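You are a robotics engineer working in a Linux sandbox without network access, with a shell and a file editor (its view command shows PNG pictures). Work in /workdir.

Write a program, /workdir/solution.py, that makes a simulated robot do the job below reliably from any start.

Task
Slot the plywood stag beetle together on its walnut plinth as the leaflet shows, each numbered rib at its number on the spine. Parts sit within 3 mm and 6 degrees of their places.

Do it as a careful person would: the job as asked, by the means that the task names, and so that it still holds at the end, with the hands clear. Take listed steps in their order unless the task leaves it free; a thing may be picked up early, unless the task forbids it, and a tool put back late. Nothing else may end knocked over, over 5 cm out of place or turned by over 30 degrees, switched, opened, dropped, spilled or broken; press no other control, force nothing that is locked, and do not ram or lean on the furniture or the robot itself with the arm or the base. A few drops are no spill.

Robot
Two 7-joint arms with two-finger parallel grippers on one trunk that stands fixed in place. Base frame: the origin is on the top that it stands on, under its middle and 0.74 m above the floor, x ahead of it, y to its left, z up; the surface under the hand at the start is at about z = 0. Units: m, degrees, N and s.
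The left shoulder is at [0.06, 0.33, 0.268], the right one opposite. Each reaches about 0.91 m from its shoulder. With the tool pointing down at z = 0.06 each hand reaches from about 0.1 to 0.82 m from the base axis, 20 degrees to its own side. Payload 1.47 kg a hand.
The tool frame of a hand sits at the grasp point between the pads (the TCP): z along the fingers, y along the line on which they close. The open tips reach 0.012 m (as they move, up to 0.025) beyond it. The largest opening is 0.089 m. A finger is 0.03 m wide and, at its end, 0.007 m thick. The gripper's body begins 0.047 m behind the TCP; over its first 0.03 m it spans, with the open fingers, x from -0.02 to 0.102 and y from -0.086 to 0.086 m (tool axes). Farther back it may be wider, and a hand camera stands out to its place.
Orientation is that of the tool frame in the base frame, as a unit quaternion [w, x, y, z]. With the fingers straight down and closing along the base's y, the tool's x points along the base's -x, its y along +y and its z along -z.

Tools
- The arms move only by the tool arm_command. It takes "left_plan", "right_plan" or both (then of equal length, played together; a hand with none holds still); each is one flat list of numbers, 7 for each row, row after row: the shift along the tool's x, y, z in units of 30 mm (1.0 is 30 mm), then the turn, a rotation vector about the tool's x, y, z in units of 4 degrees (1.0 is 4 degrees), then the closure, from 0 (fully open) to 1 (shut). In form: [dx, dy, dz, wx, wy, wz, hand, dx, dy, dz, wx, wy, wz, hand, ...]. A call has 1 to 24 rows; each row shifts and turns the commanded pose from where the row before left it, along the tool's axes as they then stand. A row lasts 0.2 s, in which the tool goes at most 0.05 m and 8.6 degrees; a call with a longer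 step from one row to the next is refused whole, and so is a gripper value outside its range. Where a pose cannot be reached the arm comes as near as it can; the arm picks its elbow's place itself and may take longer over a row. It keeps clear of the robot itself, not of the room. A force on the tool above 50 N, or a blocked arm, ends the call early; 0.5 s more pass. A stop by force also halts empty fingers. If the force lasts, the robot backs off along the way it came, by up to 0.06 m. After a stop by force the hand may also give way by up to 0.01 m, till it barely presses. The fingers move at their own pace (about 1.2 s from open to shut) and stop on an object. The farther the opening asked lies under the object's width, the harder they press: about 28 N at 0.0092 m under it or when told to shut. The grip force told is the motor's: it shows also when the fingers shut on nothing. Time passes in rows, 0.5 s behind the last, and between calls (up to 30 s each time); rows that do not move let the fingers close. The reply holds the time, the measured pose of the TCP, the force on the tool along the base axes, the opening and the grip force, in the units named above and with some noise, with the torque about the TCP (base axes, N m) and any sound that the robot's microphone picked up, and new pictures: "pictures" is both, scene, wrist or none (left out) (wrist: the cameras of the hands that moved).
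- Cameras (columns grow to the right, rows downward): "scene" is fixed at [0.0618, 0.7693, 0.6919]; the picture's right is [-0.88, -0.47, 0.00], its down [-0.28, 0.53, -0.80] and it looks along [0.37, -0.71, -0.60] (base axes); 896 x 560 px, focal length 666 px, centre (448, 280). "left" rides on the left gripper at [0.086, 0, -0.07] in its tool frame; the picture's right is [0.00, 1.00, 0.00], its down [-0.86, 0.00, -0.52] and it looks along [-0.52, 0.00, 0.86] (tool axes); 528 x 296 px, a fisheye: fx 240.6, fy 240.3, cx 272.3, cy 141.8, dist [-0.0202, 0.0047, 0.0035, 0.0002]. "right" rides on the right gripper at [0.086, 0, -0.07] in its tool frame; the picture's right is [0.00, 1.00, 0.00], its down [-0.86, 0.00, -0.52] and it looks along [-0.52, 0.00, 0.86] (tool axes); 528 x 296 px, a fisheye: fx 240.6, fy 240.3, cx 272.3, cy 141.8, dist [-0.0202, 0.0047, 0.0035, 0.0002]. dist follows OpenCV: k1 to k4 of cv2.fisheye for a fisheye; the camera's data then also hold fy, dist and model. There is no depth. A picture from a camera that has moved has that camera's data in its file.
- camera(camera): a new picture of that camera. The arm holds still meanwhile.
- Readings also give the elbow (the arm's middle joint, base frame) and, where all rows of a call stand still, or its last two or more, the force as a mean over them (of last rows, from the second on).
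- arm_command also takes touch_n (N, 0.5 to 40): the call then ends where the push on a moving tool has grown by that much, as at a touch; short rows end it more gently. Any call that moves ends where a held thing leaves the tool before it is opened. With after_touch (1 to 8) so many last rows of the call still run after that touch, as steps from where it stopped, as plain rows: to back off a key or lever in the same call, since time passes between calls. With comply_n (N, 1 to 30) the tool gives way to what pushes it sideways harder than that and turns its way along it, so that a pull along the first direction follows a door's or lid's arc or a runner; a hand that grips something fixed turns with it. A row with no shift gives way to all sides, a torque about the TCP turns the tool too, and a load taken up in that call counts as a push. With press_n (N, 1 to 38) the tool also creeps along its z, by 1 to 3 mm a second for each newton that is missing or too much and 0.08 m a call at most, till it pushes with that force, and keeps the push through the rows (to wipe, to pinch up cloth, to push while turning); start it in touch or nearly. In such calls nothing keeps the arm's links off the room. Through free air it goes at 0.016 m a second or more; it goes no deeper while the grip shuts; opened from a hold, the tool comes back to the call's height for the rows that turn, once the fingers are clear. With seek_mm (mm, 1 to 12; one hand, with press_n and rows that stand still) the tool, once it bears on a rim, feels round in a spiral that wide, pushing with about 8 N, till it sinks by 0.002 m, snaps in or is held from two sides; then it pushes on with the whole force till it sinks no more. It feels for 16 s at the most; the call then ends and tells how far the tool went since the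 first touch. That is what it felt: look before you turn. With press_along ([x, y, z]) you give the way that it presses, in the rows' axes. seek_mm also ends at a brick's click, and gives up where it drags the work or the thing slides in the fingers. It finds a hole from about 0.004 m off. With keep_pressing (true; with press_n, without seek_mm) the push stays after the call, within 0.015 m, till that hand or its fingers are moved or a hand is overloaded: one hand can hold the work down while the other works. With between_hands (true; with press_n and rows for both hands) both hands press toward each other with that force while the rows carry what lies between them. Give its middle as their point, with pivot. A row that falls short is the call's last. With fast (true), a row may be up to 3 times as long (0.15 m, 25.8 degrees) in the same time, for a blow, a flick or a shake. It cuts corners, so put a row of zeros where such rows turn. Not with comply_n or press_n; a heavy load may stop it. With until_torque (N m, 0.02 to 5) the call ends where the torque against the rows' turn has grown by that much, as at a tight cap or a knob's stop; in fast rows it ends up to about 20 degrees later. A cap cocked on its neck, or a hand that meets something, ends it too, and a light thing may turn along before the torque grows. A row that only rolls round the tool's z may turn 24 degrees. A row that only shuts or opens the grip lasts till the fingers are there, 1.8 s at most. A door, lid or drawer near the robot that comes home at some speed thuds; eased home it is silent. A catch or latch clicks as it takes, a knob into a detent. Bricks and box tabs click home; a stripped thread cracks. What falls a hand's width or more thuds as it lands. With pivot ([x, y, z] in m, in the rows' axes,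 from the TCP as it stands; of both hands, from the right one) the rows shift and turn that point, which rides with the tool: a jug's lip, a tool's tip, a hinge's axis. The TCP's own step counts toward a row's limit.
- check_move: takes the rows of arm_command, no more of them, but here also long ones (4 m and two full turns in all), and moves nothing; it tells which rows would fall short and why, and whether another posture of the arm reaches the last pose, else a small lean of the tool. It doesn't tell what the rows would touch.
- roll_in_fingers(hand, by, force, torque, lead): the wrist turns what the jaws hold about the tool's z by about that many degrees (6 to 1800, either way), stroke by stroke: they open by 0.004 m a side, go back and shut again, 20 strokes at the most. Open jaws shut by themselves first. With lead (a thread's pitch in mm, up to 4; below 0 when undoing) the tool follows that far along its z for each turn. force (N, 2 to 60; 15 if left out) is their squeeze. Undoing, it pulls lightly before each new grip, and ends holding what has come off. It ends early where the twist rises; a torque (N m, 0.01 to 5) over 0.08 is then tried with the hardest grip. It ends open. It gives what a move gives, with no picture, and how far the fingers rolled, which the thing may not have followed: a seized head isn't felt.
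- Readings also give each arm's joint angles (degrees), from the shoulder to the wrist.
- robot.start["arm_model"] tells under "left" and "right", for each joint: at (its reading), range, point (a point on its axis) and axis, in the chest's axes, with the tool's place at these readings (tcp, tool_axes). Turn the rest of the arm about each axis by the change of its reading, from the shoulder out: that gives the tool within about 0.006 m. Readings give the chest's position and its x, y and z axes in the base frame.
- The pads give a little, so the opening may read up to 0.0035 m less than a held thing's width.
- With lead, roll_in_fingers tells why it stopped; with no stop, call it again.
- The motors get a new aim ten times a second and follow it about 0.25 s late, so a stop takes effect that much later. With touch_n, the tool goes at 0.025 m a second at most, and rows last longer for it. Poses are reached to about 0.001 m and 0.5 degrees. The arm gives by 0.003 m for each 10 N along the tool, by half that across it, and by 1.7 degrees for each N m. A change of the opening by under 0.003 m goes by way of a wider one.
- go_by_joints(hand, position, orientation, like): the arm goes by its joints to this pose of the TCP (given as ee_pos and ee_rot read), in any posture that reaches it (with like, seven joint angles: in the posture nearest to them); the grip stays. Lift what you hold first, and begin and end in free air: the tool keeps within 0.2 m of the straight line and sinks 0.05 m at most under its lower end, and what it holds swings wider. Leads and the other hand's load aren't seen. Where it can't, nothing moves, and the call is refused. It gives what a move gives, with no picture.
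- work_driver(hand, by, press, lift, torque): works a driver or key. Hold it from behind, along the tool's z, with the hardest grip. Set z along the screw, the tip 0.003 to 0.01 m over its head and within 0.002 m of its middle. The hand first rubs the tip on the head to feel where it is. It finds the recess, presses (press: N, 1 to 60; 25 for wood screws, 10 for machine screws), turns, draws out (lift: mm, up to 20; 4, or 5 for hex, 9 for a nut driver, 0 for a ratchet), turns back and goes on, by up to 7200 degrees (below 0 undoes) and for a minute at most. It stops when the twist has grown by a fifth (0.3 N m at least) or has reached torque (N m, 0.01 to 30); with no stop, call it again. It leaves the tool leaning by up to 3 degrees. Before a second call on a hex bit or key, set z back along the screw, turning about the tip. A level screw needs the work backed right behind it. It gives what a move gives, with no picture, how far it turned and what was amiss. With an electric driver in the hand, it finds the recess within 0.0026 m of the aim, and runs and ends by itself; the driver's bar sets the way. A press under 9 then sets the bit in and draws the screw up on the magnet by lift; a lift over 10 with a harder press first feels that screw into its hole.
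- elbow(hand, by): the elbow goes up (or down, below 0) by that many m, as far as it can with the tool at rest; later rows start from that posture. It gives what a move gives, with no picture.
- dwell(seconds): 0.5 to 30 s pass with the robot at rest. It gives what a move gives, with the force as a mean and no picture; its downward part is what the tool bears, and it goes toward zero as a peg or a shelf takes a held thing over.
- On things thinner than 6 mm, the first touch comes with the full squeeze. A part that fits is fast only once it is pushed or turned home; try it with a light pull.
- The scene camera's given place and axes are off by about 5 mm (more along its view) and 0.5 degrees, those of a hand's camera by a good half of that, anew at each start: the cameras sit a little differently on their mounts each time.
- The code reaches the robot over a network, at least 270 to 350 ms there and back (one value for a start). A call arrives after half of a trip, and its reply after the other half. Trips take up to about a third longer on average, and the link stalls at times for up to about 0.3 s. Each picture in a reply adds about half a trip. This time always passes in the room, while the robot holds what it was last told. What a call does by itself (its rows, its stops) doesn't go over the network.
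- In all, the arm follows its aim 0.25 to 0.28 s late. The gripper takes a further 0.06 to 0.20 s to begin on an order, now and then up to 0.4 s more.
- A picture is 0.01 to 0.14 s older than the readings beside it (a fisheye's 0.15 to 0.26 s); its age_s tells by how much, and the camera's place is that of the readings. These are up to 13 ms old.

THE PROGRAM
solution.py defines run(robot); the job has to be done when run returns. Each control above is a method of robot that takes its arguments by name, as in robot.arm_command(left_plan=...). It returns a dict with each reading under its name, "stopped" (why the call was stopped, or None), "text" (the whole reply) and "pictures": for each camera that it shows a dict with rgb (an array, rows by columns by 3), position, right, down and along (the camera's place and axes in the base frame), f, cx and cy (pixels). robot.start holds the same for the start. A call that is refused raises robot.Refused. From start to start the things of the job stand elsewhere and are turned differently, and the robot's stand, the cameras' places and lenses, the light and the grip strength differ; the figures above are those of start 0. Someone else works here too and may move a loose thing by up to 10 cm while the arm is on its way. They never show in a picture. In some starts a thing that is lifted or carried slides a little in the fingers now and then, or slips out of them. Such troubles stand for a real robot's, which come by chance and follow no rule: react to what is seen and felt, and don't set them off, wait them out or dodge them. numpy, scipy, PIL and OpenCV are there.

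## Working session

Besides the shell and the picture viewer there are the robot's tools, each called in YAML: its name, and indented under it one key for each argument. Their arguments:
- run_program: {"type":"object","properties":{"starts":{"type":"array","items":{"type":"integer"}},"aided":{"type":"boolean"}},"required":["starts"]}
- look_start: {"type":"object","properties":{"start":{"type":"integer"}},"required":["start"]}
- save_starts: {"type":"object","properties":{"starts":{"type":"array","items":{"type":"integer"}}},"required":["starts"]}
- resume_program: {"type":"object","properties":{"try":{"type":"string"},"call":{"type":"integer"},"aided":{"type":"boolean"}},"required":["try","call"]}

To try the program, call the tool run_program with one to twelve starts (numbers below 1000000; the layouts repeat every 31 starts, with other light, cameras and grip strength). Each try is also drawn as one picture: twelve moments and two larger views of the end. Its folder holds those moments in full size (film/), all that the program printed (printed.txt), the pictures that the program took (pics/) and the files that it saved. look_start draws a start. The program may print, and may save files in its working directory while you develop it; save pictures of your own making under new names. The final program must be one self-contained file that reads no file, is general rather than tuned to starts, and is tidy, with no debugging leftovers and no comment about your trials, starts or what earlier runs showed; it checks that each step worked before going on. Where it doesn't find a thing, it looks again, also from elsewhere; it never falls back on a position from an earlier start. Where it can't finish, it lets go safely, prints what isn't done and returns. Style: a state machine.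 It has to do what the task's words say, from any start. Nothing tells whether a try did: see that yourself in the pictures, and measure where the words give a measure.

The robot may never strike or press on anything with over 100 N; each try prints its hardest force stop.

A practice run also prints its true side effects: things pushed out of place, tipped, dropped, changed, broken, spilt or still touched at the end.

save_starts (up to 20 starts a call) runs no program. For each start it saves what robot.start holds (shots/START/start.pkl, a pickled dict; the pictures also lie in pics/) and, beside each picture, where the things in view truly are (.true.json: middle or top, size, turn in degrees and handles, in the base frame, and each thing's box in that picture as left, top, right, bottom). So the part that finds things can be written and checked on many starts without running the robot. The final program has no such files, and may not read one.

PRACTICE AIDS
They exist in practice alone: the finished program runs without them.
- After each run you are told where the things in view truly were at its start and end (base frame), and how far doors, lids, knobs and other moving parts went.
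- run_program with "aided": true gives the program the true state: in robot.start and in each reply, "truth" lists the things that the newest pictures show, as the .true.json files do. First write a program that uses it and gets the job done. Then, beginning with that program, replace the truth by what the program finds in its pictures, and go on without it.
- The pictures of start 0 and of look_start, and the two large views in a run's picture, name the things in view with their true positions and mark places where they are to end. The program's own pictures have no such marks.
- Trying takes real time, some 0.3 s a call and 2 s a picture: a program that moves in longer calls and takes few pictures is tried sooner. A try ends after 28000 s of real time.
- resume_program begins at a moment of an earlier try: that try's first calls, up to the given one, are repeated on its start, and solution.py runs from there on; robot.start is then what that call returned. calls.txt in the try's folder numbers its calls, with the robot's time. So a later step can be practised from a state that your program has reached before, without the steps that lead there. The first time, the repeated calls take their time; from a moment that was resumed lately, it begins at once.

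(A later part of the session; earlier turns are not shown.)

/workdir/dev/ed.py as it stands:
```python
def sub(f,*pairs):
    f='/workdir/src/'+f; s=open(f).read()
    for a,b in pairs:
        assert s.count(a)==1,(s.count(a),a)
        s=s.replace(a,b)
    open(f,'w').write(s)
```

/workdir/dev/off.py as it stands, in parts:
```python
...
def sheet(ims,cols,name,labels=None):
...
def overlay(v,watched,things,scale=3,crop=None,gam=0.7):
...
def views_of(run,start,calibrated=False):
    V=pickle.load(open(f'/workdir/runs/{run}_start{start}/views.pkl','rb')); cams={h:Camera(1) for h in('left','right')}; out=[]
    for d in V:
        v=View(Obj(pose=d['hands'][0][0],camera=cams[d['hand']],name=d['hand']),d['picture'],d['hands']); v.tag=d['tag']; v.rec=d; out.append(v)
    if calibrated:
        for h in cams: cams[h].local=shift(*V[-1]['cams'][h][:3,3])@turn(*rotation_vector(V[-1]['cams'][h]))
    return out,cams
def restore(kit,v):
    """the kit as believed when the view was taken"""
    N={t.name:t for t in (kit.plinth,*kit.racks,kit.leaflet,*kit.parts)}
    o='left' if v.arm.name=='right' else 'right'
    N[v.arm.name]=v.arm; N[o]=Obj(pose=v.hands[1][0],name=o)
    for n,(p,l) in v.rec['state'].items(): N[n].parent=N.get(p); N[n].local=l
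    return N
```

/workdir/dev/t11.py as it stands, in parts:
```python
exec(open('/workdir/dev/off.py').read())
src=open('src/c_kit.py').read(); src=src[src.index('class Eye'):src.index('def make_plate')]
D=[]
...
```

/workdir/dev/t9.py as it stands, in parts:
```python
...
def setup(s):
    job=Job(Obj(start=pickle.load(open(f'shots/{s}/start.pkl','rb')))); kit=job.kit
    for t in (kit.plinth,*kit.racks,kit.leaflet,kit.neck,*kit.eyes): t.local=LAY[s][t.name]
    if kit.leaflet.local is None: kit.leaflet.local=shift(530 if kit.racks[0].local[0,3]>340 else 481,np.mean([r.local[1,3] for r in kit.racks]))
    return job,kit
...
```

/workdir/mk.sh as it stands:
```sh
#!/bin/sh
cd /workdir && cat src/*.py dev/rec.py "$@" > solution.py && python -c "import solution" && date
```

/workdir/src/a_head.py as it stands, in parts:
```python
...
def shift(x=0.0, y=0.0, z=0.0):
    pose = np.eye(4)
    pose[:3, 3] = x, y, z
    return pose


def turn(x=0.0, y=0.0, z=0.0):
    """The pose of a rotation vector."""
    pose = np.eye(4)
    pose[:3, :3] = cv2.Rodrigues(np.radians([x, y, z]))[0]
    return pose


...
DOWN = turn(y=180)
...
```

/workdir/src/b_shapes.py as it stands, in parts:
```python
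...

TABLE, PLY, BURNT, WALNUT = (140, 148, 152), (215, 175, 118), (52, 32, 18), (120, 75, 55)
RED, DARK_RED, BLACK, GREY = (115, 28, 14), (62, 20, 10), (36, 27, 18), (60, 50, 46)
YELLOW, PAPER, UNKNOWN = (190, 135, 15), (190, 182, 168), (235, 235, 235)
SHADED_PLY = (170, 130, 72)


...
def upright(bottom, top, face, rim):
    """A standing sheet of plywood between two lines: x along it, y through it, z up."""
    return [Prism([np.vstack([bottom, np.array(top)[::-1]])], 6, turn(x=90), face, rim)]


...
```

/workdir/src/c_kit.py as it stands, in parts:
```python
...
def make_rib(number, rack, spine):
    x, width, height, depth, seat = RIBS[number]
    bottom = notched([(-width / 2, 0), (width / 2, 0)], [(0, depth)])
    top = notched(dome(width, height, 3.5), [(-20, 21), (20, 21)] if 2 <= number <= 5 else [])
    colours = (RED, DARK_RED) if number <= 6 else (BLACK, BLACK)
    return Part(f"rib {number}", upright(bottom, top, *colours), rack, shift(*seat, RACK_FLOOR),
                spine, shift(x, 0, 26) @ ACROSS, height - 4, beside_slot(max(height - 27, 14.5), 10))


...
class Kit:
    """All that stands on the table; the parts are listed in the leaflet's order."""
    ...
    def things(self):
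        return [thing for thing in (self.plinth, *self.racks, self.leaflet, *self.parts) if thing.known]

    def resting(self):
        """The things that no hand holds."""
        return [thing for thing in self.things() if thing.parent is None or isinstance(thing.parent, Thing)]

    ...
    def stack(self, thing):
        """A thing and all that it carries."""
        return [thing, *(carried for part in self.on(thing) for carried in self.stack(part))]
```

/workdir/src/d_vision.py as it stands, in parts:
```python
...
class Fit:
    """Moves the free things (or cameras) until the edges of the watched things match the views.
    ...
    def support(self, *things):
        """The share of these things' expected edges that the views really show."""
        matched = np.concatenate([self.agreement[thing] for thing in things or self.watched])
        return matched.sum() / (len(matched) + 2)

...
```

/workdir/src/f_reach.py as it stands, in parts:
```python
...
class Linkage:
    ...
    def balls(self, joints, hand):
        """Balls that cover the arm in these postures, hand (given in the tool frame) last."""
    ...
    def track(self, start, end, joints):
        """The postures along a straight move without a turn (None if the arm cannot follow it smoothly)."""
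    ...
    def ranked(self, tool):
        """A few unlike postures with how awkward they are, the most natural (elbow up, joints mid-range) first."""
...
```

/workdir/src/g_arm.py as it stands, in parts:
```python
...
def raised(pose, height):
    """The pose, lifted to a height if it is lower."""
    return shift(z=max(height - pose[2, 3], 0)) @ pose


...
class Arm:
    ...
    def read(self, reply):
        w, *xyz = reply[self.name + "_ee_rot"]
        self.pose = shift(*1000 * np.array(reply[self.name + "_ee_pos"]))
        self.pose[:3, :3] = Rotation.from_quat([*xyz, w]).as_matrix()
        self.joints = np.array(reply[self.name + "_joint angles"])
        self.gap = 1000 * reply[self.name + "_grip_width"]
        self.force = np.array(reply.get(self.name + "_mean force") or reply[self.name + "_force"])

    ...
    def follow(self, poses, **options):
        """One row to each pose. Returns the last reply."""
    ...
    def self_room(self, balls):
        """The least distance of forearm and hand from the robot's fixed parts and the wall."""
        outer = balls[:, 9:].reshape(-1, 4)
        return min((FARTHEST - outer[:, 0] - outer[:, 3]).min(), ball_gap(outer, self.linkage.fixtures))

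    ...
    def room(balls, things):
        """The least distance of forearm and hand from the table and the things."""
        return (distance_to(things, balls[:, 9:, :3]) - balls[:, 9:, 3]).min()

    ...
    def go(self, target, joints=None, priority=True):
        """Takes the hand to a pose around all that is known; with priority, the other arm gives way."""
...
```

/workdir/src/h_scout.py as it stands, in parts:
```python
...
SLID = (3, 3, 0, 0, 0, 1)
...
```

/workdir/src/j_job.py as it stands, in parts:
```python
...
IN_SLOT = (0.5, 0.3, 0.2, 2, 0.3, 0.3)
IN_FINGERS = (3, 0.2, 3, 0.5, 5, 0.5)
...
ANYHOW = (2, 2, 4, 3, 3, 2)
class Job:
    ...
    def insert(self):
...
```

```bash
cd /workdir && head -12 runs/016_start0/log.txt | cut -c1-250; grep -c "touch" runs/016_start0/log.txt; grep -i "stopped" runs/016_start0/log.txt | head; cat > dev/e11.py <<'EOF'
def run(robot):
    kit=Kit(); L,R=Arm(robot,kit,'left'),Arm(robot,kit,'right'); L.other,R.other=R,L
    T=shift(330,60,170)@turn(z=180)@DOWN
    L.go(T)
    for step,rows in ((0.02,1),(0.2,1),(0.45,1),(0.9,1),(0.05,8),(0.2,8),(0.45,8),(0,3)):
        E=[]
        for k in range(8):
            L.follow([shift(z=-step*(r+1))@L.aim for r in range(rows)])
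            E.append('%.1f,%.1f,%.1f'%tuple((L.pose-L.aim)[:3,3]))
        print(step,rows,*E)
    E=[]
    for k in range(10):
        L.follow([shift(z=3*(-1)**k)@L.aim]); E.append('%.1f,%.1f,%.1f'%tuple((L.pose-L.aim)[:3,3]))
    print(*E)
EOF
./mk.sh dev/e11.py
```

```text
   #1 t=4 r go  at [ 260.6 -529.8  329.2] err [ 0.6  0.2 -0.8] F [ 0.8 -0.1 -0.7] gap 88.8 [-43. -38.  -1. 134.  -1.  85. -44.]
   #2 t=6 l r1  at [370.6 126.4 338.8] err [ 0.   0.  -0.1] F [-0.1 -0.2  0. ] gap 12.8 
   #3 t=8 l r1  at [370.6 126.4 338.8] err [ 0.   0.  -0.1] F [-0.1  0.   0.2] gap 80.3 
   #4 t=10 l r1  at [370.5 126.4 338.7] err [-0.1  0.  -0.2] F [-0.1  0.2 -0. ] gap 11.7 
   #5 t=15 l go  at [279.8  20.2 189.5] err [-0.2  0.2 -0.5] F [ 1.  -0.1 -0.9] gap 11.7 [ 53. -14.   2. 139.   0.  56.  54.]
   #6 t=16 l go  at [250.3 -20.3 149.9] err [ 0.3 -0.3 -0.1] F [-0.1 -0.3  0.7] gap 11.7 [ 62.  -7.  -0. 139.  -0.  49.  62.]
   #7 t=18 l r2  at [249.7 -20.8 119.9] err [-0.3 -0.8 -0.1] F [ 0.7 -0.1  1. ] gap 11.7 
   #8 t=19 l r3 {'touch_n': 1.0} at [250.9 -20.9 116.3] err [ 0.2 -0.4  0.3] F [ 0.2  0.5 -0.4] gap 11.7 
   #9 t=20 l r2 {'touch_n': 1.0} at [250.  -21.2 112.7] err [-0.7 -0.7 -0.3] F [ 0.2  0.3 -0.5] gap 11.7 
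   #10 t=21 l r2 {'touch_n': 1.0} at [250.9 -20.7 110. ] err [ 0.2 -0.2  0. ] F [-0.4 -0.5  0.4] gap 11.7 
   #11 t=22 l r1 {'touch_n': 1.0} at [249.6 -21.4 108.7] err [-1.1 -0.9  0.7] F [-0.1  0.5 -0.7] gap 11.7 
   #12 t=24 l r1 {'touch_n': 1.0} at [250.6 -20.7 106.7] err [-0.1 -0.2  0.2] F [ 0.  -0.1 -0.9] gap 11.7 
64
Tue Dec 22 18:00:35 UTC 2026
```

run_program:
  starts: [0]
  aided: true

```text
start 0: the program ran to its end; ended at 118 s after 75 calls; force stops 0; side effects: none; picture: runs/017_start0/film.png
truly, at the start (base frame, m): walnut plinth middle [0.31, -0.072, 0.012], turned -91.0 degrees; wide leg arch middle [0.461, 0.227, 0.036], turned -93.0 degrees; medium leg arch middle [0.471, 0.353, 0.035], turned -93.0 degrees; narrow leg arch middle [0.421, 0.229, 0.035], turned -93.0 degrees; shell rib middle [0.301, 0.361, 0.022], turned -93.0 degrees; shell rib middle [0.301, 0.235, 0.026], turned -93.0 degrees; shell rib middle [0.369, 0.358, 0.03], turned -93.0 degrees; shell rib middle [0.437, 0.355, 0.032], turned -93.0 degrees; shell rib middle [0.381, 0.231, 0.033], turned -93.0 degrees; shell rib middle [0.403, 0.356, 0.032], turned -93.0 degrees; chest rib middle [0.341, 0.233, 0.028], turned -93.0 degrees; chest rib middle [0.335, 0.359, 0.026], turned -93.0 degrees; neck piece middle [0.189, 0.055, 0.012], turned 28.0 degrees; feeler piece middle [0.261, 0.237, 0.023], turned -93.0 degrees; spine piece middle [0.465, -0.379, 0.042], turned -81.0 degrees; wing rail middle [0.411, -0.323, 0.026], turned -81.0 degrees
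truly, at the end (base frame, m): walnut plinth middle [0.31, -0.072, 0.012], turned -91.0 degrees; wide leg arch middle [0.461, 0.227, 0.036], turned -93.0 degrees; medium leg arch middle [0.471, 0.353, 0.035], turned -93.0 degrees; narrow leg arch middle [0.421, 0.229, 0.035], turned -93.0 degrees; shell rib middle [0.301, 0.361, 0.022], turned -93.0 degrees; shell rib middle [0.301, 0.235, 0.026], turned -93.0 degrees; shell rib middle [0.369, 0.358, 0.03], turned -93.0 degrees; shell rib middle [0.437, 0.355, 0.032], turned -93.0 degrees; shell rib middle [0.381, 0.231, 0.033], turned -93.0 degrees; shell rib middle [0.403, 0.356, 0.032], turned -93.0 degrees; chest rib middle [0.341, 0.233, 0.028], turned -93.0 degrees; chest rib middle [0.335, 0.359, 0.026], turned -93.0 degrees; neck piece middle [0.189, 0.055, 0.012], turned 28.0 degrees; feeler piece middle [0.261, 0.237, 0.023], turned -93.0 degrees; spine piece middle [0.465, -0.379, 0.042], turned -81.0 degrees; wing rail middle [0.411, -0.323, 0.026], turned -81.0 degrees
0.02 1 0.1,0.0,0.2 0.0,0.1,0.2 0.1,0.1,0.3 0.1,0.1,0.3 0.1,0.1,0.3 0.0,0.1,0.3 0.0,0.1,0.3 0.1,0.1,0.4
0.2 1 0.1,0.1,0.6 1.6,-0.4,0.3 0.9,0.6,0.6 0.8,0.5,-0.2 -0.2,0.1,-0.0 -0.3,0.9,-0.8 -0.4,0.9,-0.6 -0.4,0.9,-0.4
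0.45 1 -0.4,0.9,0.0 -0.1,0.0,0.4 0.0,0.0,0.8 -0.2,-0.1,0.2 -0.2,-0.1,0.7 0.0,0.0,-0.0 0.0,0.0,0.4 0.0,0.0,0.9
0.9 1 0.8,0.4,0.8 0.6,1.2,0.5 -0.3,0.6,0.4 -0.1,0.7,0.3 -0.1,0.7,1.2 -0.3,0.8,1.0 -0.2,0.5,0.8 -0.1,0.4,0.5
0.05 8 -1.0,0.0,-0.1 -0.2,0.5,0.4 -1.2,-0.2,-0.4 -0.2,0.6,-0.1 -0.1,-0.2,0.3 -0.2,-0.1,0.5 -0.2,-0.2,0.7 -1.4,-0.8,1.1
0.2 8 -0.4,-0.2,0.1 0.1,0.4,-0.7 -0.7,-0.2,-0.4 0.4,0.5,0.2 0.1,0.2,-0.4 0.2,0.2,0.3 0.0,-0.1,0.6 0.1,0.4,1.0
0.45 8 0.4,0.2,-0.5 -0.8,-0.1,-0.2 0.5,0.3,0.8 0.6,-0.2,0.7 -0.2,-0.1,0.4 0.1,-0.3,-0.7 -0.5,0.7,-0.6 1.2,0.6,-0.5
0 3 1.1,0.6,-0.4 1.2,0.6,-0.4 1.2,0.6,-0.4 1.1,0.6,-0.4 1.2,0.6,-0.4 1.2,0.6,-0.4 1.1,0.6,-0.4 1.2,0.6,-0.4
-0.4,0.9,-0.2 -0.3,0.9,0.1 0.2,-0.1,0.1 0.5,-0.1,-0.1 -1.1,0.6,-0.5 -0.8,0.6,-0.4 -0.1,1.3,-0.9 0.2,0.7,-0.6 -0.1,0.9,-1.2 0.1,0.6,-1.8
```

```bash
cd /workdir
cat > dev/t18.py <<'EOF'
__name__='x'
exec(open('/workdir/dev/t9.py').read())
job,kit=setup(0); L=job.arms[0]; L.gap=12
B=shift(60,330)@turn(z=-55)
for yaw in (180,90,-90,30):
    T=B@shift(165,0,100)@turn(z=yaw)@DOWN
    print(yaw,[(q.round(),round(c,1)) for q,c in L.linkage.ranked(T)][:2])
    q=next(L.linkage.ranked(T))[0]
    for h in (100,150,190,240,280):
        tr=L.linkage.track(T,raised(T,h),q)
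        if tr is None: print(h,'no track'); continue
        sw=L.balls(np.linspace(L.joints,tr[-1],60)); track=sw[:,-1,:3]
        print(h,tr[-1].round(),'room %.0f self %.0f stray %.0f sink %.0f'%(L.room(sw,kit.resting()),L.self_room(sw),np.linalg.norm(track-np.linspace(track[0],track[-1],len(track)),axis=1).max(),track[:,2].min()-h))
EOF
python dev/t18.py
```

```text
180 [(array([  20.,  -20.,   27.,  158., -166.,  -40.,  160.]), np.float64(9.3)), (array([  90.,  -20.,  -27.,  158.,  166.,  -40., -160.]), np.float64(9.3))]
100 [  20.  -20.   27.  158. -166.  -40.  160.] room 72 self 19 stray 279 sink 0
150 [  21.  -27.   24.  155. -166.  -52.  159.] room 116 self 8 stray 293 sink 0
190 [  22.  -31.   22.  150. -167.  -60.  159.] room 149 self 9 stray 305 sink -0
240 [  22.  -34.   20.  144. -168.  -69.  159.] room 192 self 25 stray 318 sink -1
280 [  21.  -35.   19.  138. -169.  -76.  159.] room 218 self 45 stray 328 sink -1
90 [(array([ 89., -20., -26., 158., 167., -40., 109.]), np.float64(9.3)), (array([  21.,  -20.,   26.,  158., -167.,  -40.,   71.]), np.float64(9.3))]
100 [ 89. -20. -26. 158. 167. -40. 109.] room 55 self 27 stray 284 sink 0
150 [ 87. -27. -23. 154. 167. -52. 110.] room 95 self 16 stray 296 sink -0
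190 [ 87. -31. -21. 150. 168. -60. 110.] room 131 self 17 stray 306 sink -1
240 [ 87. -34. -19. 144. 169. -69. 110.] room 177 self 19 stray 318 sink -1
280 [ 87. -35. -18. 138. 170. -76. 110.] room 214 self 28 stray 327 sink -3
-90 [(array([ 89., -20., -26., 158., 167., -40., -71.]), np.float64(9.3)), (array([  21.,  -20.,   26.,  158., -167.,  -40., -109.]), np.float64(9.3))]
100 [ 89. -20. -26. 158. 167. -40. -71.] room 56 self 27 stray 284 sink 0
150 [ 87. -27. -23. 154. 167. -52. -70.] room 96 self 16 stray 296 sink -0
190 [ 87. -31. -21. 150. 168. -60. -70.] room 131 self 17 stray 306 sink -1
240 [ 87. -34. -19. 144. 169. -69. -70.] room 177 self 19 stray 318 sink -1
280 [ 87. -35. -18. 138. 170. -76. -70.] room 214 self 28 stray 327 sink -3
30 [(array([ 89., -20., -26., 158., 167., -40.,  49.]), np.float64(9.3)), (array([  21.,  -20.,   26.,  158., -167.,  -40.,   11.]), np.float64(9.3))]
100 [ 89. -20. -26. 158. 167. -40.  49.] room 54 self 16 stray 284 sink 0
150 [ 87. -27. -23. 154. 167. -52.  50.] room 96 self -11 stray 296 sink -0
190 [ 87. -31. -21. 150. 168. -60.  50.] room 132 self -17 stray 306 sink -1
240 [ 87. -34. -19. 144. 169. -69.  50.] room 178 self -4 stray 318 sink -1
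280 [ 87. -35. -18. 138. 170. -76.  50.] room 215 self 18 stray 327 sink -3
```

```bash
cd /workdir && cat > dev/t19.py <<'EOF'
import sys
src={f:open(f).read() for f in sorted(__import__('glob').glob('/workdir/src/*.py'))}
exec(open('/workdir/dev/off.py').read())
if sys.argv[1]=='new':
    TABLE, PLY, BURNT, WALNUT = (135, 142, 145), (205, 170, 120), (42, 22, 6), (85, 52, 30)
    RED, BLACK, GREY = (70, 20, 5), (33, 20, 8), (55, 45, 38); DARK_RED=RED
    SHADED_PLY=(135,102,55)
import collections
R=collections.defaultdict(list)
for s in (4,21,5,1):
    V,cams=views_of('014',s,True); kit=Kit()
    tags=collections.defaultdict(list)
    for v in V: tags[v.tag].append(v)
    for tag,vs in tags.items():
        st,_,nm=tag.partition(' ')
        if st not in ('pick','carry','insert'): continue
        if s!=4 and (nm in('left eye','right eye','title plate','feeler') or tag=='insert head') and st!='pick': continue
        vs=vs[-2:]; N=restore(kit,vs[-1]); p=N[nm]; key=nm.split()[-1]
        T=kit.things()
        if st=='pick':
            root=p.parent or p; f=Fit(vs,T,kit.stack(root),{root:SLID}).run(); R['pick root',key].append(f.support(root))
            R['pick part',key].append(Fit(vs,T,[p],{p:IN_SLOT}).run((3,2)).support())
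        elif st=='carry':
            f=Fit(vs,T,[kit.plinth],{kit.plinth:SLID}).run(); R['plinth',key].append(f.support())
            R['held',key].append(Fit(vs,T,[p],{p:IN_FINGERS}).run((8,3,2)).support())
        else: R['seated',key].append(Fit(vs,T,[p],{p:ANYHOW}).run((8,3,2)).support())
for w in ('pick root','pick part','plinth','held','seated'): print(w,*['%s:%.0f/%.0f'%(k[1][:4],100*min(v),100*np.mean(v)) for k,v in R.items() if k[0]==w])
EOF
export OMP_NUM_THREADS=1 OPENBLAS_NUM_THREADS=1; time (python dev/t19.py old > /tmp/a.txt &  python dev/t19.py new > /tmp/b.txt; wait); cat /tmp/a.txt /tmp/b.txt
```

```text
pick root arch:94/96 spin:96/97 1:95/96 2:95/97 3:97/98 4:92/96 5:97/97 6:96/97 7:94/97 8:89/95 neck:82/90 rail:95/98 head:95/97 eye:93/93 plat:89/95 feel:94/96
pick part arch:92/96 spin:90/96 1:56/71 2:73/86 3:65/70 4:81/93 5:93/96 6:81/87 7:94/96 8:74/89 neck:82/90 rail:70/88 head:59/71 eye:93/93 plat:68/72 feel:96/96
plinth arch:86/91 spin:91/92 1:85/93 2:89/92 3:88/92 4:88/95 5:89/94 6:89/94 7:87/93 8:85/90 neck:87/91 rail:91/95 head:82/89 eye:82/86
held arch:83/95 spin:85/91 1:48/71 2:73/85 3:58/80 4:74/83 5:73/78 6:74/81 7:77/88 8:78/92 neck:80/85 rail:66/70 head:83/89 eye:73/80
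seated arch:92/98 spin:86/89 1:45/74 2:17/61 3:51/67 4:55/67 5:53/61 6:40/53 7:66/82 8:76/83 neck:69/78 rail:46/62 head:87/87 eye:90/92
pick root arch:96/97 spin:97/97 1:96/97 2:96/96 3:97/97 4:96/97 5:97/97 6:96/97 7:98/98 8:95/96 neck:82/90 rail:95/97 head:95/97 eye:93/93 plat:89/95 feel:96/97
pick part arch:93/96 spin:89/96 1:58/72 2:74/86 3:66/71 4:83/94 5:94/96 6:85/89 7:94/96 8:72/88 neck:82/90 rail:70/88 head:58/70 eye:93/93 plat:68/71 feel:96/96
plinth arch:85/90 spin:83/90 1:85/93 2:88/91 3:87/91 4:88/95 5:88/94 6:90/94 7:88/93 8:81/88 neck:86/90 rail:88/95 head:80/88 eye:82/86
held arch:83/94 spin:84/90 1:61/80 2:77/87 3:65/84 4:83/86 5:75/80 6:82/89 7:82/91 8:80/92 neck:80/86 rail:72/87 head:81/88 eye:73/77
seated arch:95/98 spin:86/89 1:51/77 2:14/65 3:62/79 4:76/79 5:58/72 6:61/70 7:66/83 8:75/85 neck:70/80 rail:57/80 head:88/88 eye:90/91
real	0m30.921s
user	0m58.761s
sys	0m1.763s
```

```bash
cd /workdir && python - <<'EOF'
import sys; sys.path.insert(0,'dev')
from ed import sub
sub('b_shapes.py',("""TABLE, PLY, BURNT, WALNUT = (140, 148, 152), (215, 175, 118), (52, 32, 18), (120, 75, 55)
RED, DARK_RED, BLACK, GREY = (115, 28, 14), (62, 20, 10), (36, 27, 18), (60, 50, 46)
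YELLOW, PAPER, UNKNOWN = (190, 135, 15), (190, 182, 168), (235, 235, 235)
SHADED_PLY = (170, 130, 72)
""","""TABLE, PAPER, WALNUT, UNKNOWN = (135, 142, 145), (190, 182, 168), (85, 52, 30), (235, 235, 235)
PLY, SHADED_PLY, BURNT = (205, 170, 120), (135, 102, 55), (42, 22, 6)
RED, BLACK, GREY, YELLOW = (70, 20, 5), (33, 20, 8), (55, 45, 38), (190, 135, 15)
"""))
sub('c_kit.py',("""    colours = (RED, DARK_RED) if number <= 6 else (BLACK, BLACK)
""","""    colour = RED if number <= 6 else BLACK
"""),("upright(bottom, top, *colours)","upright(bottom, top, colour, colour)"))
EOF
cat > dev/t20.py <<'EOF'
exec(open('/workdir/dev/off.py').read())
ims=[];lab=[]
for s in (4,21):
    V,cams=views_of('014',s,True); kit=Kit()
    for tag in ('pick rib 1','pick rib 3','pick head','pick title plate','carry rib 1','carry rib 3'):
        v=[v for v in V if v.tag==tag][0]; N=restore(kit,v); p=N[tag.split(' ',1)[1]]; T=kit.things()
        if tag[0]=='p': Fit([v],T,kit.stack(p.parent),{p.parent:SLID}).run()
        else: Fit([v],T,[p],{p:IN_FINGERS}).run()
        ims.append(overlay(v,[p],T,3 if 'head' in tag or 'plate' in tag or '3' in tag else 5,(440,330),0.5)); lab.append(tag)
sheet(ims,4,'a',lab)
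EOF
python dev/t20.py
```

```text
(no output)
```

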